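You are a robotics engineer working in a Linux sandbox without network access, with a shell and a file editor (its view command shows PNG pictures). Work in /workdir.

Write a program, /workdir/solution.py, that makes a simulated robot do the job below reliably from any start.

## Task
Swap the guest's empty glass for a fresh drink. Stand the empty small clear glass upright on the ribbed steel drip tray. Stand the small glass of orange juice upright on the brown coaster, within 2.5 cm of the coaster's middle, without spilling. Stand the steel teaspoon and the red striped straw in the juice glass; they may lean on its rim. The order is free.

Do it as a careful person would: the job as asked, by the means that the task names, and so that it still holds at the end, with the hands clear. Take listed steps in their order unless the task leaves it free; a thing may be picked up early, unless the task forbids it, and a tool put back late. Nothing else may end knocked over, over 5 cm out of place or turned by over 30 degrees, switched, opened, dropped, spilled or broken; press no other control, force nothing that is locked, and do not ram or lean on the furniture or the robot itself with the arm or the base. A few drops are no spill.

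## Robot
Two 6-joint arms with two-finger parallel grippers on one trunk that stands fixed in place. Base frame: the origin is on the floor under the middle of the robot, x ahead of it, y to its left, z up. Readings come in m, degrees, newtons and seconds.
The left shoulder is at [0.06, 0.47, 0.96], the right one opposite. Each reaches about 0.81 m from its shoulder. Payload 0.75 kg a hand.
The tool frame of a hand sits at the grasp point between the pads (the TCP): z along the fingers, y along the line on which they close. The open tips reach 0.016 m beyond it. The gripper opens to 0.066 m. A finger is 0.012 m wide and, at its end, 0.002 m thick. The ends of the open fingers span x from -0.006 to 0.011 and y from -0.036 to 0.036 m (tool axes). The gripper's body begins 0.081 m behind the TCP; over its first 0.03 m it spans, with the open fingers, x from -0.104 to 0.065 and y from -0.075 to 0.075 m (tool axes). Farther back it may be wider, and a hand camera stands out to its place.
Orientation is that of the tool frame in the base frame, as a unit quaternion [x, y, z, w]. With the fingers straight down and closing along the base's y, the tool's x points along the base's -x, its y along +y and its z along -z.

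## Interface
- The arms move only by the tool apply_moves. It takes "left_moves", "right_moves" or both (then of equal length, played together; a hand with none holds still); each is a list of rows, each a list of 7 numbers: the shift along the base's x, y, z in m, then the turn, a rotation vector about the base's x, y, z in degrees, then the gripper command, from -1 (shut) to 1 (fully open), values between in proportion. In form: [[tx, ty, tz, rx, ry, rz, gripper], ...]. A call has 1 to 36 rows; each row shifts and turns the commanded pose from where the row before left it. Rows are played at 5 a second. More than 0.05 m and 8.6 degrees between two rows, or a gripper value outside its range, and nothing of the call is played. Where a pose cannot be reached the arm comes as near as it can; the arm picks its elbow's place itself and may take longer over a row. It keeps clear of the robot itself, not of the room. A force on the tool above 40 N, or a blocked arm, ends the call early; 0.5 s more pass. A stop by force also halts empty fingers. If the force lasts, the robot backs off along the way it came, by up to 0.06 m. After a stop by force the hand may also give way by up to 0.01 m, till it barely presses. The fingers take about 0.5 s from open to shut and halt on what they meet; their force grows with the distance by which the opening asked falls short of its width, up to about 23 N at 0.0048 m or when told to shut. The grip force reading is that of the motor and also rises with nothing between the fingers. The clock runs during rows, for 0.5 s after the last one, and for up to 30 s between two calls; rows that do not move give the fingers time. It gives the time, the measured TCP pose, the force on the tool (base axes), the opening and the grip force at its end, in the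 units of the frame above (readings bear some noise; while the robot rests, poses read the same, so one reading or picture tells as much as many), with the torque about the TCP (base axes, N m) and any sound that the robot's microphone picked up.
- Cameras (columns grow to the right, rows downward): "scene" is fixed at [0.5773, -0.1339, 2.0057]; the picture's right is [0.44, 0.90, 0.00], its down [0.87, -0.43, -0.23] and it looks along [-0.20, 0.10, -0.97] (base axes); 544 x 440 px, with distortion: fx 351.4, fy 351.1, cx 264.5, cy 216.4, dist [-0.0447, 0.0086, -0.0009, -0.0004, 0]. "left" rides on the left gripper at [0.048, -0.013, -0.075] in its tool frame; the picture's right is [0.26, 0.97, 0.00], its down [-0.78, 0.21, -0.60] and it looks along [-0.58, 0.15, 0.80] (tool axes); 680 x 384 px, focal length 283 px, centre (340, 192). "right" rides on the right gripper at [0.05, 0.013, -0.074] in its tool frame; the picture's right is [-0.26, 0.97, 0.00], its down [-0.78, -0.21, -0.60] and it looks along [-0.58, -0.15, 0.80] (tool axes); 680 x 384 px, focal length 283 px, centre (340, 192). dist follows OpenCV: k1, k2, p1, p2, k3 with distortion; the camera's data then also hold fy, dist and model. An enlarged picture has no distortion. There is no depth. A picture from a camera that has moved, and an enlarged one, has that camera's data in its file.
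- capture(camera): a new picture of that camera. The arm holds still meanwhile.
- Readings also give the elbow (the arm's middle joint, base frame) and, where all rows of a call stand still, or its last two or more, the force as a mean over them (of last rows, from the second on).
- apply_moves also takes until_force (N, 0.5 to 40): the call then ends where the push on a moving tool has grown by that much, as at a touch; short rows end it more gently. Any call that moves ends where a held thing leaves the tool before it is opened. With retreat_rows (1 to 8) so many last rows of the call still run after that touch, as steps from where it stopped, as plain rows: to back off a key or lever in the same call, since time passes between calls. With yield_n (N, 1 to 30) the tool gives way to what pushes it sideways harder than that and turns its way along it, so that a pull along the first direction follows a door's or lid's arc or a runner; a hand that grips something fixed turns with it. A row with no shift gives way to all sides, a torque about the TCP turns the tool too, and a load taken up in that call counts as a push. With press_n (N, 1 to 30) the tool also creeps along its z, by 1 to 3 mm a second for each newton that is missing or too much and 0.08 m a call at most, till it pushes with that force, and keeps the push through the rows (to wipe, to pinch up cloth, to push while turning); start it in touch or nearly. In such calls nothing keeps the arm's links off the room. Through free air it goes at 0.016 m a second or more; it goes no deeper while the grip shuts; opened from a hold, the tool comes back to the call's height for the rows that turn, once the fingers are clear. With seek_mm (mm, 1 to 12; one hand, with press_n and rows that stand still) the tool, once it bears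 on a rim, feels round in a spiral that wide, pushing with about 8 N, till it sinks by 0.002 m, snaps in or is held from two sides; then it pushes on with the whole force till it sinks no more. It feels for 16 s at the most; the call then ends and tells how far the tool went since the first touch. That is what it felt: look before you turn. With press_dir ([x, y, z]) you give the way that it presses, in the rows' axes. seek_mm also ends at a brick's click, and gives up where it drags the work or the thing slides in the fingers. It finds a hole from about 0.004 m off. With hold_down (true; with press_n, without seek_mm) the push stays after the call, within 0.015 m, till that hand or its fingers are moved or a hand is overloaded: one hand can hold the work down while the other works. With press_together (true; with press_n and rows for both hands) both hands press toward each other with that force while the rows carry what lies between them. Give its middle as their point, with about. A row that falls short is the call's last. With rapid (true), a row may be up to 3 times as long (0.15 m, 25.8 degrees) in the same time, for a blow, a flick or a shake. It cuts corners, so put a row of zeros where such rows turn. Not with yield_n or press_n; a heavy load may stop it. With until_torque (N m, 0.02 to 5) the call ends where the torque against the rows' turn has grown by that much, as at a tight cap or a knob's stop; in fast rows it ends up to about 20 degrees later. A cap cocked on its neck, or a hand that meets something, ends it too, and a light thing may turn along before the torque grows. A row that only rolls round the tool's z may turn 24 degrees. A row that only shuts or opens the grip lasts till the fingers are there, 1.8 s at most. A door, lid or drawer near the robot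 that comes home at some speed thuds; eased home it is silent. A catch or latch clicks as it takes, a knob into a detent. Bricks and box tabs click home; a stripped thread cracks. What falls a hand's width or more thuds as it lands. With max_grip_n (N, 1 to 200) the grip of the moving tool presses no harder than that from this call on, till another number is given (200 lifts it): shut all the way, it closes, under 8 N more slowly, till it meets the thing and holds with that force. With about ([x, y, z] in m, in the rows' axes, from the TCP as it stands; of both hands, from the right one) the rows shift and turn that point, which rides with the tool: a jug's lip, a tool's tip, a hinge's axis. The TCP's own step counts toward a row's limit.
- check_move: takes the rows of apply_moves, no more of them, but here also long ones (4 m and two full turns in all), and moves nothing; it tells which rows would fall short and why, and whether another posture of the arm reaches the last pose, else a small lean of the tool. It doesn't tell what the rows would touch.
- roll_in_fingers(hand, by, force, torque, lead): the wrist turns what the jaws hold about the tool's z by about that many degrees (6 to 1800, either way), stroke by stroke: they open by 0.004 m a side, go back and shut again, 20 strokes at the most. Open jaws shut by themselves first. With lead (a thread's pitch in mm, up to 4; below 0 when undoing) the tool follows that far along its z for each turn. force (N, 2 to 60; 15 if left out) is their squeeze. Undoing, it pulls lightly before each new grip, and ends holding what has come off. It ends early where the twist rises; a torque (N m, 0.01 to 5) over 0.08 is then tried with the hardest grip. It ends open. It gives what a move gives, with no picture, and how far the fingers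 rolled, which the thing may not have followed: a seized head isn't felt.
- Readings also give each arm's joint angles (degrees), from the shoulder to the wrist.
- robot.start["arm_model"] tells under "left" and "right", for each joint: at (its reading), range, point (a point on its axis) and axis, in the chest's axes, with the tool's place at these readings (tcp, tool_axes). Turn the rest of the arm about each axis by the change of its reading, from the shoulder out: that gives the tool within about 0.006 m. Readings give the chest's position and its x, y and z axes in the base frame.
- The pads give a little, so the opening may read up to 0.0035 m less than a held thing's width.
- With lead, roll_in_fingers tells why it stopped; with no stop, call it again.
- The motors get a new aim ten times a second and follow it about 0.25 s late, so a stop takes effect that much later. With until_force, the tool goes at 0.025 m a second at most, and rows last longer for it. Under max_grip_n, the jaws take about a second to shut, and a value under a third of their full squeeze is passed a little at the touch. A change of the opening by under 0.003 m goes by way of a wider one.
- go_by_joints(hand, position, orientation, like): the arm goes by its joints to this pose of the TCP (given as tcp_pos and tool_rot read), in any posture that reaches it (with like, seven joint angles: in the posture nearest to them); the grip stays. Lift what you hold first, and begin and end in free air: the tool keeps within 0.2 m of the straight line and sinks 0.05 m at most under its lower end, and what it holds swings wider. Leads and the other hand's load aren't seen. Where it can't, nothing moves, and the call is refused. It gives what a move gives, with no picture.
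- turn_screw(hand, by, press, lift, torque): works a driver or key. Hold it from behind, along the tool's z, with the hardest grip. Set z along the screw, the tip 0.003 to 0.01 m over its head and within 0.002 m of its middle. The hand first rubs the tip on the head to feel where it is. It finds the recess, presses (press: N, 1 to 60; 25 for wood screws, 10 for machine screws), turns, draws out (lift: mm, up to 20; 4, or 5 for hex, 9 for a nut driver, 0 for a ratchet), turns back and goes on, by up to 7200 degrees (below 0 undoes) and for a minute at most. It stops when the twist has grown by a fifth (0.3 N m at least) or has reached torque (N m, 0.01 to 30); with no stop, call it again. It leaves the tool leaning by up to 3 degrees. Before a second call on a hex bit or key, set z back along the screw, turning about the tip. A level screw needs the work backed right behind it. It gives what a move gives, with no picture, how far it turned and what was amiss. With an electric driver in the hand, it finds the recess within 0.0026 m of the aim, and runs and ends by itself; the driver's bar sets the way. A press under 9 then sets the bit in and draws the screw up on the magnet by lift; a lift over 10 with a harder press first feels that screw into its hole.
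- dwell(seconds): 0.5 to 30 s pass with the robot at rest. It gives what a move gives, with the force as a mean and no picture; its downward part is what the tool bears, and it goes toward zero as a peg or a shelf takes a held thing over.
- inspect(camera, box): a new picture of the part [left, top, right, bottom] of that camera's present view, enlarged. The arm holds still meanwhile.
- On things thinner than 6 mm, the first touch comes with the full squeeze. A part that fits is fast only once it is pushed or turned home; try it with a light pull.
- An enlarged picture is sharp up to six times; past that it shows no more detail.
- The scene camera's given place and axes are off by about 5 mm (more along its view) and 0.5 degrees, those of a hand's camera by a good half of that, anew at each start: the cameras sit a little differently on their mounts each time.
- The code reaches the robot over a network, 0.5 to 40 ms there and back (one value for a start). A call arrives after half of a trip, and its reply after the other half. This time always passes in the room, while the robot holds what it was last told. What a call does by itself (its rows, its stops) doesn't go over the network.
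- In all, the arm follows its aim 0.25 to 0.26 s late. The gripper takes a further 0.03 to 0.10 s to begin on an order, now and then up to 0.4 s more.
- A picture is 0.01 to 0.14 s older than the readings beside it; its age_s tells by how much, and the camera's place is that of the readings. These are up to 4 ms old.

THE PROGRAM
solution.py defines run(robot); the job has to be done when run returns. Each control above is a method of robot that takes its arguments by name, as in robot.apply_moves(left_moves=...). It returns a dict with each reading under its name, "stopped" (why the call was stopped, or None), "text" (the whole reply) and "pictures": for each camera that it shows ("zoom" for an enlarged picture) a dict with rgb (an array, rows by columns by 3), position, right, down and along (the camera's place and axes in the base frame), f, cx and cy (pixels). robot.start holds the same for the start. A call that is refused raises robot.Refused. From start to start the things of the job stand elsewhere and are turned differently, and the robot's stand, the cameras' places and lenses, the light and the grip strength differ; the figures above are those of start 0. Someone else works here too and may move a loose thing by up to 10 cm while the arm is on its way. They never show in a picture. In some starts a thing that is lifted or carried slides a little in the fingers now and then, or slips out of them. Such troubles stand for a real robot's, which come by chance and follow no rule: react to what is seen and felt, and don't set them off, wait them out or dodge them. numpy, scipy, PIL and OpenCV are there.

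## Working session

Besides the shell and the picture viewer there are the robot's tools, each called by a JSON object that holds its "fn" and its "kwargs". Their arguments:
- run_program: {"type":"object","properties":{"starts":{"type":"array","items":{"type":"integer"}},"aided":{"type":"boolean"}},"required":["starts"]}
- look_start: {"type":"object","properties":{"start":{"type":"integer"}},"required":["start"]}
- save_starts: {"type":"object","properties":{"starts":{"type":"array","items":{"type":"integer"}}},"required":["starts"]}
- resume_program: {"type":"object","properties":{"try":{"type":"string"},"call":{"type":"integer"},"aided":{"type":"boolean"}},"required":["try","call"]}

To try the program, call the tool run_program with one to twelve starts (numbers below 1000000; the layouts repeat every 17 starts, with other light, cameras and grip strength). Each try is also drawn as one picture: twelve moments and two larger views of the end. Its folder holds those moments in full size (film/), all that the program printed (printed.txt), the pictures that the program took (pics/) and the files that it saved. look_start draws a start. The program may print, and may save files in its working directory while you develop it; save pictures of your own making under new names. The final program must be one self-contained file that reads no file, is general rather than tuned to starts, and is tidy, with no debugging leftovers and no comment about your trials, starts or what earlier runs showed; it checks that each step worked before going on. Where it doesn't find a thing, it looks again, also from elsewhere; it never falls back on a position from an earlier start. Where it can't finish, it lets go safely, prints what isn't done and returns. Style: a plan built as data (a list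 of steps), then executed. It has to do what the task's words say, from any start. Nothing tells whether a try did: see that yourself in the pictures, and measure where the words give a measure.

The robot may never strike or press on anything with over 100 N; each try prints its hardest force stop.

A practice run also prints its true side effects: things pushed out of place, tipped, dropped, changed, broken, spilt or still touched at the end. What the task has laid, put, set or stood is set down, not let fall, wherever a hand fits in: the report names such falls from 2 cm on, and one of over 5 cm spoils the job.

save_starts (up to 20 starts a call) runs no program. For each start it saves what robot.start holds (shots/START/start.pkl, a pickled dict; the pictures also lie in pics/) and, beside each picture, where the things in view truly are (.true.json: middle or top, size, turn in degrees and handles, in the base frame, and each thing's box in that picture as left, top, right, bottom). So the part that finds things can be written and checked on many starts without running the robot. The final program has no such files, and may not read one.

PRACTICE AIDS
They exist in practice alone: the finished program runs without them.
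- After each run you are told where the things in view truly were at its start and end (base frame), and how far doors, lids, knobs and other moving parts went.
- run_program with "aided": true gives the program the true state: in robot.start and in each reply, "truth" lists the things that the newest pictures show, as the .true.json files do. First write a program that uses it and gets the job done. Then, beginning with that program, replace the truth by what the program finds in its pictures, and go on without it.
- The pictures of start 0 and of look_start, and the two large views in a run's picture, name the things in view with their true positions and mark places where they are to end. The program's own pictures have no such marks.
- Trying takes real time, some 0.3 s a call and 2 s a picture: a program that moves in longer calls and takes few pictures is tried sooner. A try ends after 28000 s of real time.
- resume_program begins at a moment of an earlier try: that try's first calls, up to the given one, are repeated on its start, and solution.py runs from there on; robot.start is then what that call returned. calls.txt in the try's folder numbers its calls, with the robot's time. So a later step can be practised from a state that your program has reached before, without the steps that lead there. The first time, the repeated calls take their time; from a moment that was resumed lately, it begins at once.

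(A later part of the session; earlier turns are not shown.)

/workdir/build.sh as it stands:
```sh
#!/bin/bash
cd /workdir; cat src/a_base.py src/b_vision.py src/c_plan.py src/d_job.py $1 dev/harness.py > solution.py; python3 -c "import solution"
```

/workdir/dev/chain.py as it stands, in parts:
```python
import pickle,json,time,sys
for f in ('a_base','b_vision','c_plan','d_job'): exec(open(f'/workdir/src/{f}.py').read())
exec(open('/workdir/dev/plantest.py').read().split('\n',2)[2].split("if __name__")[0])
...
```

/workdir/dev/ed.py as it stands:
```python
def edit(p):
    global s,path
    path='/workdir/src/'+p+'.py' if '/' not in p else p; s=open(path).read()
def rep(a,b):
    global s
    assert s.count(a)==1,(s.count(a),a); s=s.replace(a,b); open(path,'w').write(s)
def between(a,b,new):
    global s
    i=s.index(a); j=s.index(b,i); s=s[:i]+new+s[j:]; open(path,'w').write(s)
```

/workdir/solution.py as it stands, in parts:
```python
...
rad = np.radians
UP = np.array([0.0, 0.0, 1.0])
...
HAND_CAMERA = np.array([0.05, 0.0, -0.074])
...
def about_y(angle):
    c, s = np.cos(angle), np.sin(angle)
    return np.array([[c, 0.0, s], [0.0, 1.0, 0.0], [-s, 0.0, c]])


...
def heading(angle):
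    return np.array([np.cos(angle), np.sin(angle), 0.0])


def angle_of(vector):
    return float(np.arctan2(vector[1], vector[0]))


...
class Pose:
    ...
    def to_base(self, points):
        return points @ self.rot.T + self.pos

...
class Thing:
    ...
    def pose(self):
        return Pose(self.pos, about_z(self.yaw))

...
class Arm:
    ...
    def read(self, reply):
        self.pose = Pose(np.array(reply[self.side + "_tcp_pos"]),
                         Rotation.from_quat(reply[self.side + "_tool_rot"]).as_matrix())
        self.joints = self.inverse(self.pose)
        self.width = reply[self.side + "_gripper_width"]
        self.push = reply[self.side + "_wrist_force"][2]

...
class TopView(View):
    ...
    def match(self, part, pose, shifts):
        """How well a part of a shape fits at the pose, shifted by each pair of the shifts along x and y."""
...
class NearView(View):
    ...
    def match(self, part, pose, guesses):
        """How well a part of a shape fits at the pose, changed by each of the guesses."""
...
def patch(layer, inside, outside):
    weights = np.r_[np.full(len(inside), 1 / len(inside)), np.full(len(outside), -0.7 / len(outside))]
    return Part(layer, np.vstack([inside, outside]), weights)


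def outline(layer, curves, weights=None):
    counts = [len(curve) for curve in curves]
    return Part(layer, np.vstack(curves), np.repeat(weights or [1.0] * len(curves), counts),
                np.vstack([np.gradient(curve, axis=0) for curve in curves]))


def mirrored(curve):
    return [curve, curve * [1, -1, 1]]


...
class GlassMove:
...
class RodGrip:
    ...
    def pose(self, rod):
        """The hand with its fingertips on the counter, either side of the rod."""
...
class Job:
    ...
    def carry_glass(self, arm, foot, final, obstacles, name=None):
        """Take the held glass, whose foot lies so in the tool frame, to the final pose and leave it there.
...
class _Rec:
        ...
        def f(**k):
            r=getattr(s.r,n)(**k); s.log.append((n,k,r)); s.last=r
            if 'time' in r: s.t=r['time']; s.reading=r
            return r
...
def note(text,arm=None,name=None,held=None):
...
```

```bash
cd /workdir; cat src/d_job.py
```

```text
# ---------------------------------------------------------------- the job

NAMES = ("tray", "coaster", "juice", "empty", "straw", "spoon")
TILES = [np.array([x, y, COUNTER]) for x in (0.44, 0.64) for y in np.linspace(-0.5, 0.5, 6)]
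TILE_REACH = 0.11


class Job:
    """What is known about the things, and what the arms do with them."""

    def __init__(self, robot):
        self.arms = [Arm(robot, "left"), Arm(robot, "right")]
        self.eyes = Eyes(robot, self.arms)
        self.things = {}
        self.lost = set(NAMES)
        self.not_there = []
        self.carried = set()
        self.near_edge = np.inf
        self.offset = {arm: np.zeros(3) for arm in self.arms}
        self.put_back = {}
        self.relays = Counter()
        self.sweeps = Counter()
        self.before = {}

    # ------------------------------------------------------------ knowing

    def obstacles(self, *but):
        points = [thing.points() for name, thing in self.things.items() if name not in but]
        return np.vstack(points + [np.array([[5.0, 0.0, 1.0]])])

    def base_of(self, thing):
        """The name of the tray or the coaster that the thing is on, or None."""
        bases = [name for name in HEIGHT if name in self.things and thing.name not in HEIGHT]
        return next((name for name in bases if self.things[name].inset(thing.pos) > 0), None)

    def grounded(self, thing):
        return replace(thing, pos=at_height(thing.pos, COUNTER + HEIGHT.get(self.base_of(thing), 0.0)))

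    def trust(self, thing):
        """Falls each time that a hand has looked for the thing in vain at this place."""
        return 0.7 ** sum(other.name == thing.name and apart(other.pos, thing.pos) < 0.02 for other in self.not_there)

    def look_alikes(self, name):
        """What could be mistaken for a part of the thing, as sets of points to be left out of the picture."""
        others = {"spoon": ("straw", "juice", "empty", "coaster", "tray"), "empty": ("juice",)}.get(name, ())
        hidden = [self.things[other].points() for other in others if other not in self.lost]
        if name == "empty" and "coaster" not in self.lost:
            edge = circle(self.things["coaster"].pos + COASTER_HEIGHT * UP, COASTER_RADIUS, 120)
            hidden += [circle(point, 0.001, 6) for point in edge]
        return hidden

    def spot(self, picture, thing, reach, hidden=()):
        """The thing's best place in the picture, with a score that is 1 where it is just good enough."""
        base = self.base_of(thing) if thing.name == "empty" else None
        seen = self.eyes.spot(picture, thing, reach, [*hidden, *self.look_alikes(thing.name)],
                              self.things[base].yaw + np.pi / 2 if base == "tray" else None)
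        if thing.name == "empty" and "juice" not in self.lost and apart(seen.pos, self.things["juice"].pos) < 0.065:
            seen.score = 0.0
        return replace(self.grounded(seen), score=seen.score / LEAST_EMPTY_ON.get(base, LEAST_SCORE[thing.name]))

    def close_up(self, thing, reach=0.03):
        picture = self.eyes.scene(thing.pos + 0.5 * LEVEL[thing.name] * UP, EXTENT[thing.name] + reach)
        return self.spot(picture, thing, reach)

    def search(self, name, tiles):
        """The likeliest place of the thing on the whole counter."""
        guesses = [self.spot(picture, Thing(name, centre), TILE_REACH) for centre, picture in zip(TILES, tiles)]
        guesses.sort(key=lambda guess: -guess.score * self.trust(guess))
        guesses = guesses[:1] + [guess for guess in guesses[1:4] if apart(guess.pos, guesses[0].pos) > 0.03
                                 and guess.score > 0.7 * guesses[0].score]
        if name == "empty":
            guesses += [self.grounded(Thing(name, self.things[base].pos)) for base in HEIGHT if base in self.things]
        return max(map(self.close_up, guesses), key=lambda seen: (seen.score > 1, seen.score * self.trust(seen)))

    def find(self, name, tiles):
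        """The thing where it was, or else elsewhere. A faint sign where it was counts if it shows nowhere else."""
        known, faint = self.things.get(name), None
        if name in self.before and (known is None or known.standing):
            seen = self.eyes.leaning(name, self.things["juice"], self.before[name])
            if seen:
                return seen
            if name not in self.lost:
                faint = replace(known, pos=self.things["juice"].pos)
        elif known:
            seen = self.close_up(known)
            if seen.score * self.trust(seen) > (0.8 if apart(seen.pos, known.pos) < 0.012 else 1.05):
                return seen
            if seen.score * self.trust(seen) > 0.6:
                faint = seen
        seen = self.search(name, tiles())
        return seen if seen.score > 1 else faint

    def look(self):
        """See every thing afresh."""
        tiles = cache(lambda: [self.eyes.scene(centre, 0.2) for centre in TILES])
        for name in NAMES:
            seen = self.find(name, tiles)
            note(f"look {seen}", None, name)
            if seen is None:
                self.lost.add(name)
                continue
            self.things[name] = seen
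            self.lost.discard(name)
            if name in ("coaster", "juice"):
                self.near_edge = min(self.near_edge, seen.pos[0] - FOOT_RADIUS)

    def need(self, name):
        """The thing. If the scene camera does not show it, the hand cameras look for it along the counter."""
        if name not in self.lost:
            return self.things[name]
        if self.sweeps[name] == 2:
            raise Blocked(f"the {name} is nowhere to be seen")
        self.sweeps[name] += 1
        guesses = []
        for arm in self.arms:
            for y in np.sign(arm.shoulder[1]) * np.array([0.1, 0.3, 0.5]):
                facing = about_z(arm.bearing(np.array([0.4, y, COUNTER])) / 2)
                self.travel(arm, Pose(np.array([0.38, y, COUNTER + 0.19]), facing @ about_y(np.pi)))
                centre = at_height(arm.pose.to_base(np.array([-0.15, 0, 0])), COUNTER)
                picture = self.eyes.hand(arm, circle(centre, 0.22, 12))
                guesses.append(self.spot(picture, Thing(name, centre), 0.16, self.eyes.behind(arm)))
            self.park(arm)
        best = max(guesses, key=lambda guess: guess.score * self.trust(guess))
        note(f"sweep {best}", None, name)
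        if best.score < 0.75:
            raise Trouble(f"the hand cameras do not show the {name}")
        self.things[name] = best
        self.lost.discard(name)
        return best

    def free_spots(self, name):
        """Places where the thing could be put down for a while, no nearer to the counter's edge than others were."""
        obstacles, yaws = self.obstacles(name), rad(np.arange(-90, 91, 22.5)) if name in LENGTH else [0.0]
        spots = [Thing(name, np.array([x, y, COUNTER]), yaw)
                 for x, y, yaw in product(np.arange(0.445, 0.63, 0.035), np.arange(-0.35, 0.3, 0.035), yaws)]
        spots = [spot for spot in spots
                 if spot.points()[:, 0].min() > self.near_edge - 0.005 and gap(spot.points(), obstacles) > 0.025]
        if name == "empty" and "coaster" not in self.lost:
            on_coaster = self.grounded(Thing(name, self.things["coaster"].pos))
            if gap(on_coaster.points(), self.obstacles(name, "coaster")) > 0.025:
                spots.append(on_coaster)
        return spots

    def stands_on(self, name, place):
        if self.lost & {name, place} or name not in self.carried:
            return False
        margin = FOOT_RADIUS + 0.01 if place == "tray" else COASTER_RADIUS - 0.019
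        if any(thing.standing for thing in self.things.values()):
            margin -= 0.004
        return self.things[place].inset(self.things[name].pos) > margin

    def stands_in(self, name, place):
        return not self.lost & {name, place} and self.things[name].standing

    # ------------------------------------------------------------ moving

    def travel(self, arm, goal, load=(), speed=0.3, **options):
        """Rise, swing over everything on the counter and come down to the goal."""
        start, boxes = arm.forward(arm.aim), hand_boxes(arm.opening)
        obstacles, routes = self.obstacles(), []
        load = np.reshape(load, (-1, 3))

        def bottom(pose):
            return min([lowest(pose, boxes), *pose.to_base(load)[:, 2] - 0.012])

        for height in COUNTER + GLASS_HEIGHT + np.array([0.022, 0.05, 0.08, 0.12, 0.16]):
            high = [arm.raised(pose, max(0.0, height - bottom(pose))) for pose in (start, goal)]
            swing = arm.swing_path(*high, speed)
            room = min(min(clearance(pose, boxes, obstacles), gap(pose.to_base(load), obstacles),
                           bottom(pose) - COUNTER - GLASS_HEIGHT) for pose in map(arm.forward, swing))
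            routes.append((room, arm.line_path(start, high[0], 0.5 * speed) + swing
                           + arm.line_path(high[1], goal, 0.4 * speed)))
            if room > 0.02:
                break
        arm.follow(max(routes, key=lambda route: route[0])[1], **options)

    def park(self, arm):
        """Take the arm back beside its shoulder, out of the scene camera's way."""
        if not arm.parked:
            outwards = np.sign(arm.shoulder[1]) * rad(40)
            pose = Pose(arm.shoulder + 0.27 * heading(outwards) + 0.16 * UP, about_z(outwards) @ about_y(np.pi))
            self.travel(arm, pose, speed=0.45)
            arm.parked = True

    def clear_hands(self):
        """Put down whatever is held, let go and draw both arms back."""
        for arm, _ in product(self.arms, range(3)):
            with suppress(Trouble):
                put_back = self.put_back.pop(arm, None)
                if arm.holds() and put_back:
                    put_back()
                if arm.opening == 0:
                    arm.grip(ROD_OPENING)
                self.park(arm)

    def line_up(self, arm, thing, hover, coaster=None):
        """Hover over the thing and see it with the hand camera. Gives it as this arm reckons places."""
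        seen = replace(thing, pos=thing.pos + self.offset[arm])
        self.travel(arm, hover(seen), opening=FULL_OPENING)
        for reach in (0.04, 0.02, 0.02):
            expected = replace(seen, pos=at_height(seen.pos, thing.pos[2]))
            seen = self.eyes.by_hand(arm, expected, reach, coaster=coaster)
            note(f"hand {seen}", arm, thing.name)
            if seen.score < LEAST_BY_HAND[thing.name] * self.trust(thing):
                self.not_there.append(thing)
                raise Trouble(f"the {thing.name} is not under the hand")
            if apart(seen.pos, thing.pos + self.offset[arm]) > 0.03 * (3 - 2 * self.trust(thing)):
                self.not_there.append(thing)
                raise Trouble(f"the {thing.name} has moved")
            if apart(seen.pos, expected.pos) < 0.008:
                break
            arm.line(hover(seen), speed=0.08)
        self.offset[arm] = (seen.pos - thing.pos) * [1, 1, 0]
        return seen

    # ------------------------------------------------------------ the glasses

    def stand_glass(self, name, place):
        glass = self.need(name)
        goal = self.need(place).pos + HEIGHT[place] * UP
        riders = [rod for rod in LENGTH if name == "juice" and self.stands_in(rod, name)]
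        obstacles = self.obstacles(name)
        unchecked = name == "juice" and "empty" not in self.carried
        if unchecked or gap(Thing(name, goal).points(), self.obstacles(name, place, *riders)) < 0.01:
            raise Blocked(f"the {place} is not free")
        move = plan_glass_move(self.arms, glass.pos, goal, obstacles, self.free_spots(name))
        if move.cost == np.inf:
            raise Blocked(f"no arm can take the {name} to the {place}")
        arm, goal = move.arm, move.goal
        note(f"glass {name} {arm.side} side {move.side} tilt {np.degrees(move.tilt):.0f} cost {move.cost:.1f}")

        def pinch(foot, facing=move.facing_from):
            return rim_pose(foot, facing, move.side, move.tilt)

        arm.failed_grips[move.side, move.tilt] += 1
        seen = self.line_up(arm, glass, lambda thing: lookout(arm, thing.pos, move.facing_from, move.tilt, obstacles))
        grasp = pinch(seen.pos)
        arm.line(over_glass(grasp), speed=0.06, opening=GLASS_OPENING, rest=1)
        arm.line(grasp, speed=0.06)
        arm.settle()
        note("before shut", arm, name)
        arm.grip(0.0)
        note("shut", arm, name)
        if not 0.0015 < arm.width < 0.014:
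            self.not_there.append(glass)
            raise Trouble(f"the fingers missed the {name}")
        arm.failed_grips[move.side, move.tilt] -= 1
        self.carried.discard(name)
        foot, obstacles = grasp.to_tool(seen.pos), self.obstacles(name, *riders)
        self.put_back[arm] = lambda: self.carry_glass(arm, foot, grasp, obstacles)
        final = pinch(goal + at_height(self.offset[arm], seen.pos[2] - glass.pos[2]), move.facing_to)
        self.carry_glass(arm, foot, final, obstacles, name)
        self.things[name] = replace(glass, pos=goal)
        self.carried.add(name)
        self.park(arm)

    def carry_glass(self, arm, foot, final, obstacles, name=None):
        """Take the held glass, whose foot lies so in the tool frame, to the final pose and leave it there.

        It goes in short stretches, so that the arm's sag is made up for on the way.
        """
        route = carry_poses(arm.forward(arm.aim), final, foot, obstacles)
        arm.line(route[0], speed=0.04)
        note("lifted", arm, name)
        for first in range(0, len(route), 4):
            arm.follow([arm.inverse(pose) for pose in route[first:first + 4]])
            note("under way", arm, name)
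        note("carried", arm, name)
        if not arm.holds():
            raise Trouble("the glass has slipped")
        arm.set_down(final, above=0.022, below=0.02, opening=0.04)
        note("open", arm, name)
        arm.line(over_glass(final), speed=0.06, free=False)

    # ------------------------------------------------------------ the spoon and the straw

    def take_rod(self, grip, rod):
        """Pick the rod up. Gives its foot and its top in the tool frame."""
        arm = grip.arm
        note(f"rod {grip.name} {arm.side} flip {grip.flip} pitch {np.degrees(grip.pitch):.0f} roll {np.degrees(grip.roll):.0f} from {grip.from_foot:.3f}")
        arm.failed_grips[grip] += 1
        seen = self.line_up(arm, rod, grip.hover)
        for _ in range(2):
            grasp = grip.pose(replace(seen, pos=at_height(seen.pos, rod.pos[2])))
            one_sided = (ROD_OPENING / 2 - 0.004) * abs(grasp.rot[2, 1])
            arm.line(grasp.shifted(0.03 * UP), speed=0.08, opening=ROD_OPENING)
            arm.touch_down(grasp, above=0.015 + one_sided, below=0.03, push=9)
            arm.line(arm.pose.shifted(-one_sided * UP), free=False)
            note(f"touched nominal z {grasp.pos[2]:.4f}", arm, grip.name)
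            seen = replace(seen, pos=at_height(seen.pos, rod.pos[2] + arm.pose.pos[2] - one_sided - grasp.pos[2]))
            close = self.eyes.by_hand(arm, seen, 0.015, height=0.0015)
            note(f"near {close} off {(grip.pose(close).pos - arm.pose.pos).round(4)}", arm, grip.name)
            if close.score > LEAST_BY_HAND[rod.name]:
                seen = close
            if apart(grip.pose(seen).pos, arm.pose.pos) < 0.009:
                break
        arm.grip(0.0)
        note("shut", arm, grip.name)
        held = Pose(arm.pose.pos, turn(seen.tilt).T @ arm.pose.rot).to_tool(grip.ends(seen)) * [1, 0, 1]
        self.put_back[arm] = lambda: self.lay_rod(grip, held, rod)
        arm.line(grasp.shifted(0.03 * UP), speed=0.05, free=False)
        note("lifted", arm, grip.name, held)
        if not arm.holds():
            raise Trouble(f"the fingers missed the {rod.name}")
        arm.failed_grips[grip] -= 1
        return held

    def lay_rod(self, grip, held, spot):
        arm = grip.arm
        pose = grip.pose(replace(spot, pos=spot.pos + self.offset[arm]))
        self.things.pop(spot.name, None)
        self.travel(arm, pose.shifted(0.03 * UP), np.linspace(*held, 12))
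        self.things[spot.name] = spot
        arm.set_down(pose, above=0.015, below=0.016, opening=ROD_OPENING)
        note("laid", arm, grip.name)
        arm.line(pose.shifted(0.035 * UP), speed=0.08, free=False)
        self.park(arm)

    def stand_rod(self, name, place):
        glass, rod = self.need(place), self.need(name)
        obstacles = self.obstacles(name, self.base_of(rod))
        neighbour = next((thing.yaw for thing in self.things.values() if thing.standing), None)
        cost, grip, rot = plan_rod(self.arms, rod, glass, obstacles, neighbour)
        if cost > 3 and (grip is None or self.relays[name] < 2):
            relayed, first, spot = plan_relay(self.arms, rod, glass, obstacles, neighbour, self.free_spots(name))
            note(f"direct {cost:.1f} relayed {relayed:.1f} {spot}")
            if relayed + 1 < cost:
                self.lay_rod(first, self.take_rod(first, rod), spot)
                self.relays[name] += 1
                return
        if grip is None:
            raise Blocked(f"no arm can take the {name} to the {place}")
        self.before[name] = self.eyes.glass_from_above(glass)
        coaster = self.things["coaster"].pos - glass.pos if self.base_of(glass) == "coaster" else None
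        seen = self.line_up(grip.arm, glass, lambda thing: insertion_poses(rot, grip.held(rod), thing)[0], coaster)
        held = self.take_rod(grip, rod)
        self.insert(grip.arm, name, held, glass, *insertion_poses(rot, held, seen))

    def insert(self, arm, name, held, glass, entry, final):
        """Bring the held rod's foot over the glass, make sure of both, and lower it in."""
        del self.things[name]
        self.lost.add(name)
        self.travel(arm, entry, np.linspace(*held, 12), speed=0.2)
        arm.settle()
        note("entry", arm, name, held)
        if not arm.holds():
            raise Trouble(f"the {name} has slipped")
        now = self.spot(self.eyes.scene(glass.pos, 0.16), glass, 0.11, self.eyes.behind(arm, body=True))
        note(f"still {now}", None, "juice")
        if now.score > 0.7 and apart(now.pos, glass.pos) > (0.012 if now.score > 1 else 0.03):
            raise Trouble(f"the {glass.name} has moved")
        del self.put_back[arm]
        arm.line(final.shifted(0.012 * UP), speed=0.05)
        foot, top = final.to_base(held)
        self.things[name] = Thing(name, glass.pos, angle_of(top - foot), standing=True)
        arm.line(final, speed=0.03, free=False)
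        note("final", arm, name, held)
        arm.grip(0.024)
        note("released", arm, name)
        arm.line(final.backed(0.035), speed=0.05)
        self.park(arm)
        note("parked", arm, name)


# ---------------------------------------------------------------- the plan

@dataclass(frozen=True)
class Step:
    text: str
    thing: str
    place: str
    do: callable
    holds: callable


PLAN = [
    Step("stand the empty glass on the drip tray", "empty", "tray", Job.stand_glass, Job.stands_on),
    Step("stand the juice on the coaster", "juice", "coaster", Job.stand_glass, Job.stands_on),
    Step("stand the teaspoon in the juice", "spoon", "juice", Job.stand_rod, Job.stands_in),
    Step("stand the straw in the juice", "straw", "juice", Job.stand_rod, Job.stands_in),
]
ATTEMPTS = 12


def attempt(job, step):
    """Try the step once. Tells whether it could be begun."""
    try:
        step.do(job, step.thing, step.place)
    except Trouble as trouble:
        print(f"{step.text}: {trouble}")
        note(f"TROUBLE {trouble}", None, step.thing)
        return not isinstance(trouble, Blocked)
    return True


def run(robot):
    job, attempts = Job(robot), dict.fromkeys(PLAN, 0)
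    while True:
        job.clear_hands()
        job.look()
        open_steps = [step for step in PLAN if not step.holds(job, step.thing, step.place)]
        begun = next((step for step in open_steps if attempts[step] < ATTEMPTS and attempt(job, step)), None)
        if begun is None:
            break
        attempts[begun] += 1
    print("\n".join(f"not done: {step.text}" for step in open_steps) or "all done")
```

{"fn": "run_program", "kwargs": {"starts": [1093,1046,1037,1065,1021,1031,1074,1053,1038,1018,1097,146], "aided": true}}

```text
start 1093: the program ran to its end; ended at 302 s after 198 calls; force stops 0; side effects: none; picture: runs/024_start1093/film.png
truly, at the start (base frame, m): small glass middle [0.46, -0.014, 0.949], turned -90.0 degrees; steel drip tray middle [0.612, 0.231, 0.905], turned 88.0 degrees; small glass middle [0.577, -0.159, 0.943], turned 12.0 degrees; coaster middle [0.46, -0.014, 0.903], turned -90.0 degrees; teaspoon middle [0.541, -0.301, 0.907], turned 173.0 degrees; small glass top [0.577, -0.159, 0.908], turned 12.0 degrees; paper straw middle [0.594, -0.365, 0.903], turned -2.0 degrees
truly, at the end (base frame, m): small glass middle [0.614, 0.236, 0.954], turned -52.0 degrees; steel drip tray middle [0.612, 0.231, 0.905], turned 88.0 degrees; small glass middle [0.455, -0.019, 0.949], turned 17.0 degrees; coaster middle [0.461, -0.014, 0.903], turned -90.0 degrees; teaspoon middle [0.464, -0.004, 0.971], turned -109.0 degrees; small glass top [0.455, -0.019, 0.914], turned 17.0 degrees; paper straw middle [0.455, -0.055, 0.998], turned 112.0 degrees
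all done

start 1046: the program ran to its end; ended at 234 s after 161 calls; force stops 0; side effects: none; picture: runs/024_start1046/film.png
truly, at the start (base frame, m): small glass middle [0.41, 0.178, 0.949], turned -90.0 degrees; steel drip tray middle [0.574, 0.415, 0.905], turned 147.0 degrees; small glass middle [0.54, 0.093, 0.943], turned -54.0 degrees; coaster middle [0.41, 0.178, 0.903], turned -90.0 degrees; teaspoon middle [0.514, -0.061, 0.907], turned -42.0 degrees; small glass top [0.54, 0.093, 0.908], turned -54.0 degrees; paper straw middle [0.504, -0.187, 0.903], turned 6.0 degrees
truly, at the end (base frame, m): small glass middle [0.588, 0.404, 0.954], turned -69.0 degrees; steel drip tray middle [0.574, 0.415, 0.905], turned 147.0 degrees; small glass middle [0.413, 0.169, 0.949], turned -63.0 degrees; coaster middle [0.411, 0.177, 0.903], turned -90.0 degrees; teaspoon middle [0.411, 0.152, 0.97], turned 99.0 degrees; small glass top [0.413, 0.169, 0.914], turned -63.0 degrees; paper straw middle [0.395, 0.158, 1.003], turned 26.0 degrees
all done

start 1037: the program ran to its end; ended at 307 s after 187 calls; force stops 0; side effects: none; picture: runs/024_start1037/film.png
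truly, at the start (base frame, m): small glass middle [0.499, 0.14, 0.949], turned -90.0 degrees; steel drip tray middle [0.404, 0.347, 0.905], turned -178.0 degrees; small glass middle [0.466, 0.025, 0.943], turned -66.0 degrees; coaster middle [0.499, 0.14, 0.903], turned -90.0 degrees; teaspoon middle [0.51, -0.19, 0.907], turned -96.0 degrees; small glass top [0.466, 0.025, 0.908], turned -66.0 degrees; paper straw middle [0.68, -0.281, 0.903], turned 139.0 degrees
truly, at the end (base frame, m): small glass middle [0.398, 0.343, 0.954], turned -74.0 degrees; steel drip tray middle [0.404, 0.347, 0.905], turned -178.0 degrees; small glass middle [0.501, 0.139, 0.949], turned -80.0 degrees; coaster middle [0.499, 0.139, 0.903], turned -90.0 degrees; teaspoon middle [0.487, 0.127, 0.97], turned 54.0 degrees; small glass top [0.501, 0.139, 0.914], turned -80.0 degrees; paper straw middle [0.468, 0.125, 0.996], turned -167.0 degrees
all done

start 1065: the program ran to its end; ended at 339 s after 231 calls; force stops 0; side effects: none; picture: runs/024_start1065/film.png
truly, at the start (base frame, m): small glass middle [0.46, 0.249, 0.949], turned -90.0 degrees; steel drip tray middle [0.607, 0.442, 0.905], turned -154.0 degrees; small glass middle [0.588, 0.089, 0.943], turned -5.0 degrees; coaster middle [0.46, 0.249, 0.903], turned -90.0 degrees; teaspoon middle [0.539, -0.075, 0.907], turned -105.0 degrees; small glass top [0.588, 0.089, 0.908], turned -5.0 degrees; paper straw middle [0.534, -0.227, 0.903], turned 5.0 degrees
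truly, at the end (base frame, m): small glass middle [0.609, 0.43, 0.954], turned -52.0 degrees; steel drip tray middle [0.607, 0.442, 0.905], turned -154.0 degrees; small glass middle [0.459, 0.245, 0.949], turned 20.0 degrees; coaster middle [0.461, 0.249, 0.903], turned -90.0 degrees; teaspoon middle [0.476, 0.243, 0.97], turned -175.0 degrees; small glass top [0.459, 0.245, 0.914], turned 20.0 degrees; paper straw middle [0.462, 0.223, 1.002], turned -83.0 degrees
stand the teaspoon in the juice: the spoon is not under the hand
all done

start 1021: the program ran to its end; ended at 277 s after 183 calls; force stops 0; side effects: none; picture: runs/024_start1021/film.png
truly, at the start (base frame, m): small glass middle [0.46, 0.144, 0.949], turned -90.0 degrees; steel drip tray middle [0.614, 0.279, 0.905], turned -174.0 degrees; small glass middle [0.435, -0.067, 0.943], turned -152.0 degrees; coaster middle [0.46, 0.144, 0.903], turned -90.0 degrees; teaspoon middle [0.596, -0.103, 0.907], turned -151.0 degrees; small glass top [0.435, -0.067, 0.908], turned -152.0 degrees; paper straw middle [0.529, -0.282, 0.903], turned -118.0 degrees
truly, at the end (base frame, m): small glass middle [0.6, 0.275, 0.954], turned -71.0 degrees; steel drip tray middle [0.614, 0.279, 0.905], turned -174.0 degrees; small glass middle [0.46, 0.145, 0.949], turned -168.0 degrees; coaster middle [0.46, 0.143, 0.903], turned -90.0 degrees; teaspoon middle [0.457, 0.127, 0.973], turned 57.0 degrees; small glass top [0.46, 0.145, 0.914], turned -168.0 degrees; paper straw middle [0.448, 0.118, 0.999], turned -100.0 degrees
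all done

start 1031: the program ran to its end; ended at 332 s after 226 calls; force stops 0; side effects: none; picture: runs/024_start1031/film.png
truly, at the start (base frame, m): small glass middle [0.46, 0.249, 0.949], turned -90.0 degrees; steel drip tray middle [0.607, 0.442, 0.905], turned -154.0 degrees; small glass middle [0.588, 0.089, 0.943], turned -5.0 degrees; coaster middle [0.46, 0.249, 0.903], turned -90.0 degrees; teaspoon middle [0.539, -0.075, 0.907], turned -105.0 degrees; small glass top [0.588, 0.089, 0.908], turned -5.0 degrees; paper straw middle [0.534, -0.227, 0.903], turned 5.0 degrees
truly, at the end (base frame, m): small glass middle [0.603, 0.432, 0.954], turned -41.0 degrees; steel drip tray middle [0.607, 0.442, 0.905], turned -154.0 degrees; small glass middle [0.464, 0.236, 0.949], turned -11.0 degrees; coaster middle [0.461, 0.248, 0.903], turned -90.0 degrees; teaspoon middle [0.479, 0.227, 0.97], turned 133.0 degrees; small glass top [0.464, 0.236, 0.914], turned -11.0 degrees; paper straw middle [0.483, 0.249, 1.002], turned 35.0 degrees
all done

start 1074: the program ran to its end; ended at 312 s after 212 calls; force stops 0; side effects: none; picture: runs/024_start1074/film.png
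truly, at the start (base frame, m): small glass middle [0.41, 0.264, 0.949], turned -90.0 degrees; steel drip tray middle [0.449, 0.495, 0.905], turned 136.0 degrees; small glass middle [0.395, 0.162, 0.943], turned -106.0 degrees; coaster middle [0.41, 0.264, 0.903], turned -90.0 degrees; teaspoon middle [0.472, -0.003, 0.907], turned 37.0 degrees; small glass top [0.395, 0.162, 0.908], turned -106.0 degrees; paper straw middle [0.495, -0.137, 0.903], turned -5.0 degrees
truly, at the end (base frame, m): small glass middle [0.457, 0.49, 0.954], turned -60.0 degrees; steel drip tray middle [0.449, 0.495, 0.905], turned 136.0 degrees; small glass middle [0.412, 0.267, 0.949], turned -86.0 degrees; coaster middle [0.411, 0.264, 0.903], turned -90.0 degrees; teaspoon middle [0.427, 0.258, 0.971], turned 135.0 degrees; small glass top [0.412, 0.267, 0.914], turned -86.0 degrees; paper straw middle [0.43, 0.28, 1.002], turned -141.0 degrees
all done

start 1053: the program ran to its end; ended at 240 s after 159 calls; force stops 0; side effects: none; picture: runs/024_start1053/film.png
truly, at the start (base frame, m): small glass middle [0.46, 0.135, 0.949], turned -90.0 degrees; steel drip tray middle [0.547, 0.433, 0.905], turned -178.0 degrees; small glass middle [0.426, 0.012, 0.943], turned 52.0 degrees; coaster middle [0.46, 0.135, 0.903], turned -90.0 degrees; teaspoon middle [0.528, -0.073, 0.907], turned 2.0 degrees; small glass top [0.426, 0.012, 0.908], turned 52.0 degrees; paper straw middle [0.508, -0.354, 0.903], turned -138.0 degrees
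truly, at the end (base frame, m): small glass middle [0.566, 0.439, 0.954], turned -50.0 degrees; steel drip tray middle [0.547, 0.433, 0.905], turned -178.0 degrees; small glass middle [0.461, 0.131, 0.949], turned 68.0 degrees; coaster middle [0.461, 0.134, 0.903], turned -90.0 degrees; teaspoon middle [0.444, 0.121, 0.971], turned 49.0 degrees; small glass top [0.461, 0.131, 0.914], turned 68.0 degrees; paper straw middle [0.459, 0.096, 0.996], turned -111.0 degrees
all done

start 1038: the program ran to its end; ended at 289 s after 196 calls; force stops 0; side effects: none; picture: runs/024_start1038/film.png
truly, at the start (base frame, m): small glass middle [0.46, 0.144, 0.949], turned -90.0 degrees; steel drip tray middle [0.614, 0.279, 0.905], turned -174.0 degrees; small glass middle [0.435, -0.067, 0.943], turned -152.0 degrees; coaster middle [0.46, 0.144, 0.903], turned -90.0 degrees; teaspoon middle [0.596, -0.103, 0.907], turned -151.0 degrees; small glass top [0.435, -0.067, 0.908], turned -152.0 degrees; paper straw middle [0.529, -0.282, 0.903], turned -118.0 degrees
truly, at the end (base frame, m): small glass middle [0.624, 0.281, 0.954], turned -56.0 degrees; steel drip tray middle [0.614, 0.279, 0.905], turned -174.0 degrees; small glass middle [0.462, 0.15, 0.949], turned 176.0 degrees; coaster middle [0.46, 0.143, 0.903], turned -90.0 degrees; teaspoon middle [0.453, 0.135, 0.971], turned 72.0 degrees; small glass top [0.462, 0.15, 0.914], turned 176.0 degrees; paper straw middle [0.455, 0.115, 0.997], turned -121.0 degrees
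all done

start 1018: the program ran to its end; ended at 254 s after 164 calls; force stops 0; side effects: none; picture: runs/024_start1018/film.png
truly, at the start (base frame, m): small glass middle [0.46, -0.006, 0.949], turned -90.0 degrees; steel drip tray middle [0.473, 0.198, 0.905], turned -171.0 degrees; small glass middle [0.501, -0.133, 0.943], turned 121.0 degrees; coaster middle [0.46, -0.006, 0.903], turned -90.0 degrees; teaspoon middle [0.569, -0.286, 0.907], turned -13.0 degrees; small glass top [0.501, -0.133, 0.908], turned 121.0 degrees; paper straw middle [0.551, -0.407, 0.903], turned -48.0 degrees
truly, at the end (base frame, m): small glass middle [0.456, 0.193, 0.954], turned -96.0 degrees; steel drip tray middle [0.473, 0.198, 0.905], turned -171.0 degrees; small glass middle [0.461, -0.004, 0.949], turned 150.0 degrees; coaster middle [0.461, -0.005, 0.903], turned -90.0 degrees; teaspoon middle [0.477, 0.002, 0.971], turned -145.0 degrees; small glass top [0.461, -0.004, 0.914], turned 150.0 degrees; paper straw middle [0.478, -0.035, 0.996], turned 133.0 degrees
all done

start 1097: the program ran to its end; ended at 235 s after 155 calls; force stops 0; side effects: none; picture: runs/024_start1097/film.png
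truly, at the start (base frame, m): small glass middle [0.41, 0.178, 0.949], turned -90.0 degrees; steel drip tray middle [0.574, 0.415, 0.905], turned 147.0 degrees; small glass middle [0.54, 0.093, 0.943], turned -54.0 degrees; coaster middle [0.41, 0.178, 0.903], turned -90.0 degrees; teaspoon middle [0.514, -0.061, 0.907], turned -42.0 degrees; small glass top [0.54, 0.093, 0.908], turned -54.0 degrees; paper straw middle [0.504, -0.187, 0.903], turned 6.0 degrees
truly, at the end (base frame, m): small glass middle [0.569, 0.427, 0.954], turned -60.0 degrees; steel drip tray middle [0.574, 0.415, 0.905], turned 147.0 degrees; small glass middle [0.414, 0.173, 0.949], turned -64.0 degrees; coaster middle [0.409, 0.177, 0.903], turned -90.0 degrees; teaspoon middle [0.419, 0.157, 0.971], turned 122.0 degrees; small glass top [0.414, 0.173, 0.914], turned -64.0 degrees; paper straw middle [0.4, 0.156, 1.003], turned 47.0 degrees
all done

start 146: the program ran to its end; ended at 352 s after 253 calls; force stops 0; side effects: none; picture: runs/024_start146/film.png
truly, at the start (base frame, m): small glass middle [0.585, 0.14, 0.949], turned -90.0 degrees; steel drip tray middle [0.603, 0.42, 0.905], turned 153.0 degrees; small glass middle [0.469, -0.084, 0.943], turned 70.0 degrees; coaster middle [0.585, 0.14, 0.903], turned -90.0 degrees; teaspoon middle [0.64, -0.144, 0.907], turned -157.0 degrees; small glass top [0.469, -0.084, 0.908], turned 70.0 degrees; paper straw middle [0.592, -0.286, 0.903], turned -128.0 degrees
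truly, at the end (base frame, m): small glass middle [0.621, 0.438, 0.954], turned -54.0 degrees; steel drip tray middle [0.603, 0.42, 0.905], turned 153.0 degrees; small glass middle [0.59, 0.136, 0.949], turned 97.0 degrees; coaster middle [0.584, 0.139, 0.903], turned -90.0 degrees; teaspoon middle [0.602, 0.148, 0.971], turned -148.0 degrees; small glass top [0.59, 0.136, 0.914], turned 97.0 degrees; paper straw middle [0.578, 0.156, 1.001], turned -59.0 degrees
all done
```

```bash
cd /workdir; cp -r src /tmp/src_024
cat > final.sh <<'EOF'
#!/bin/bash
cd /workdir
python3 - <<'PY'
import re
s=''.join(open(f'src/{n}.py').read() for n in ('a_base','b_vision','c_plan','d_job'))
s=''.join(l for l in s.splitlines(True) if not re.match(r'\s*note\(',l))
s=s.replace('final, obstacles, name=None):','final, obstacles):').replace('self.carry_glass(arm, foot, final, obstacles, name)','self.carry_glass(arm, foot, final, obstacles)')
open('solution.py','w').write(s)
PY
python3 -c "import solution"; grep -n "note(\|open(\|truth\|pickle" solution.py
EOF
chmod +x final.sh; ./final.sh; wc solution.py; python3 -m pyflakes solution.py 2>&1 | head; awk 'length>120{print FILENAME": "FNR": "length}' solution.py
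python3 - <<'EOF'
import ast,re
src=open('/workdir/solution.py').read()
t=ast.parse(src)
names=set()
for n in ast.walk(t):
    if isinstance(n,(ast.FunctionDef,ast.ClassDef)): names.add(n.name)
    if isinstance(n,ast.Name) and isinstance(n.ctx,ast.Store): names.add(n.id)
    if isinstance(n,ast.Attribute) and isinstance(n.ctx,ast.Store): names.add(n.attr)
    if isinstance(n,ast.alias): names.add(n.asname or n.name)
    if isinstance(n,ast.arg): names.add(n.arg)
for n in sorted(names):
    if len(re.findall(r'\b'+re.escape(n)+r'\b',src))<2: print('once',n)
EOF
grep -n "^# ---" -B3 solution.py | head -60
```

```text
 1354  7659 65750 solution.py
python3.13: No module named pyflakes
solution.py: 505: 121
solution.py: 585: 121
solution.py: 653: 125
solution.py: 657: 121
solution.py: 800: 122
solution.py: 867: 121
48-    """A step cannot be begun as things stand."""
49-
50-
51:# ---------------------------------------------------------------- geometry
--
207-    return float(np.sqrt(((a[:, None] - b) ** 2).sum(axis=2).min())) if len(a) and len(b) else 1.0
208-
209-
210:# ---------------------------------------------------------------- the arms
--
356-                self.follow([self.aim], free=False)
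357-        self.grip(opening)
358-
359:# ---------------------------------------------------------------- seeing
--
731-        spread = np.array([reach / 2, reach / 2, height, *rad([3, 3, 5 if thing.name in LENGTH else 0.1])])
732-        view = NearView(picture, thing.pos + LEVEL[thing.name] * UP, arm.pose.pos, self.behind(arm))
733-        return max((view.locate(thing, shape, spread) for shape in shapes), key=lambda seen: seen.score)
734:# ---------------------------------------------------------------- planning
--
969-                if total < best[0]:
970-                    best = total, grip, laid
971-    return best
972:# ---------------------------------------------------------------- the job
--
1311-        self.park(arm)
1312-
1313-
1314:# ---------------------------------------------------------------- the plan
```

```bash
cd /workdir; for n in 505 585 653 657 800 867; do sed -n "${n}p" solution.py; done; head -c 200 src/b_vision.py | cat -A | head -3; head -c 100 src/c_plan.py | cat -A | head -2
```

```text
    A guess is six numbers: a shift along the thing's own axes, a tilt of the view about the TCP, and a yaw of the thing.
    return [outline("edge", [*mirrored(side[3:]), *mirrored(side[:3]), end, *mirrored(beyond)], [1, 1, 2, 2, 2, -2, -2]),
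    return [patch("new", lower, np.vstack(mirrored(lower + aside))), patch("new", shaft, np.vstack(mirrored(shaft + aside))),
SHAPES = {"juice": juice_shape, "coaster": coaster_shape, "tray": tray_shape, "spoon": spoon_shape, "straw": straw_shape}
        return min((GlassMove(first[way][0] + second[way][0], *way, first[way][1], second[way][1], end) for way in first),
        eye, sight, way = pose.to_base(HAND_CAMERA), pose.rot @ about_y(rad(-11)) @ UP, heading(angle_of(pose.rot[:, 0]))
$
# ---------------------------------------------------------------- seeing$
$
# ---------------------------------------------------------------- planning$
$
```

```bash
cd /workdir; python3 - <<'EOF'
exec(open('/workdir/dev/ed.py').read())
edit('b_vision')
rep("    A guess is six numbers: a shift along the thing's own axes, a tilt of the view about the TCP, and a yaw of the thing.","    A guess is six numbers: a shift along the thing's own axes, a tilt of the view about the TCP, and the thing's yaw.")
rep('''    return [outline("edge", [*mirrored(side[3:]), *mirrored(side[:3]), end, *mirrored(beyond)], [1, 1, 2, 2, 2, -2, -2]),
''','''    handle = [*mirrored(side[3:]), *mirrored(side[:3]), end, *mirrored(beyond)]
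    return [outline("edge", handle, [1, 1, 2, 2, 2, -2, -2]),
''')
rep('''    return [patch("new", lower, np.vstack(mirrored(lower + aside))), patch("new", shaft, np.vstack(mirrored(shaft + aside))),
''','''    return [patch("new", lower, np.vstack(mirrored(lower + aside))),
            patch("new", shaft, np.vstack(mirrored(shaft + aside))),
''')
rep('''SHAPES = {"juice": juice_shape, "coaster": coaster_shape, "tray": tray_shape, "spoon": spoon_shape, "straw": straw_shape}
''','''SHAPES = {"juice": juice_shape, "coaster": coaster_shape, "tray": tray_shape,
          "spoon": spoon_shape, "straw": straw_shape}
''')
edit('c_plan')
rep('''        return min((GlassMove(first[way][0] + second[way][0], *way, first[way][1], second[way][1], end) for way in first),
                   key=lambda option: option.cost)
''','''        options = [GlassMove(first[way][0] + second[way][0], *way, first[way][1], second[way][1], end) for way in first]
        return min(options, key=lambda option: option.cost)
''')
rep('''        eye, sight, way = pose.to_base(HAND_CAMERA), pose.rot @ about_y(rad(-11)) @ UP, heading(angle_of(pose.rot[:, 0]))
''','''        eye, sight = pose.to_base(HAND_CAMERA), pose.rot @ about_y(rad(-11)) @ UP
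        way = heading(angle_of(pose.rot[:, 0]))
''')
EOF
for f in b_vision c_plan d_job; do python3 - <<EOF
p='/workdir/src/$f.py'; s=open(p).read().lstrip('\n'); open(p,'w').write('\n\n'+s)
EOF
done
./final.sh; awk 'length>120{print FILENAME": "FNR": "length}' solution.py; grep -n "^# ---" -B3 solution.py | grep -c '^[0-9]*-$'; diff -r src /tmp/src_024 | head -60
```

```text
12
diff -r src/b_vision.py /tmp/src_024/b_vision.py
2d1
< 
149c148
<     A guess is six numbers: a shift along the thing's own axes, a tilt of the view about the TCP, and the thing's yaw.
---
>     A guess is six numbers: a shift along the thing's own axes, a tilt of the view about the TCP, and a yaw of the thing.
229,230c228
<     handle = [*mirrored(side[3:]), *mirrored(side[:3]), end, *mirrored(beyond)]
<     return [outline("edge", handle, [1, 1, 2, 2, 2, -2, -2]),
---
>     return [outline("edge", [*mirrored(side[3:]), *mirrored(side[:3]), end, *mirrored(beyond)], [1, 1, 2, 2, 2, -2, -2]),
298,299c296
<     return [patch("new", lower, np.vstack(mirrored(lower + aside))),
<             patch("new", shaft, np.vstack(mirrored(shaft + aside))),
---
>     return [patch("new", lower, np.vstack(mirrored(lower + aside))), patch("new", shaft, np.vstack(mirrored(shaft + aside))),
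303,304c300
< SHAPES = {"juice": juice_shape, "coaster": coaster_shape, "tray": tray_shape,
<           "spoon": spoon_shape, "straw": straw_shape}
---
> SHAPES = {"juice": juice_shape, "coaster": coaster_shape, "tray": tray_shape, "spoon": spoon_shape, "straw": straw_shape}
diff -r src/c_plan.py /tmp/src_024/c_plan.py
1,2d0
< 
< 
69,70c67,68
<         options = [GlassMove(first[way][0] + second[way][0], *way, first[way][1], second[way][1], end) for way in first]
<         return min(options, key=lambda option: option.cost)
---
>         return min((GlassMove(first[way][0] + second[way][0], *way, first[way][1], second[way][1], end) for way in first),
>                    key=lambda option: option.cost)
136,137c134
<         eye, sight = pose.to_base(HAND_CAMERA), pose.rot @ about_y(rad(-11)) @ UP
<         way = heading(angle_of(pose.rot[:, 0]))
---
>         eye, sight, way = pose.to_base(HAND_CAMERA), pose.rot @ about_y(rad(-11)) @ UP, heading(angle_of(pose.rot[:, 0]))
diff -r src/d_job.py /tmp/src_024/d_job.py
1,2d0
< 
< 
```

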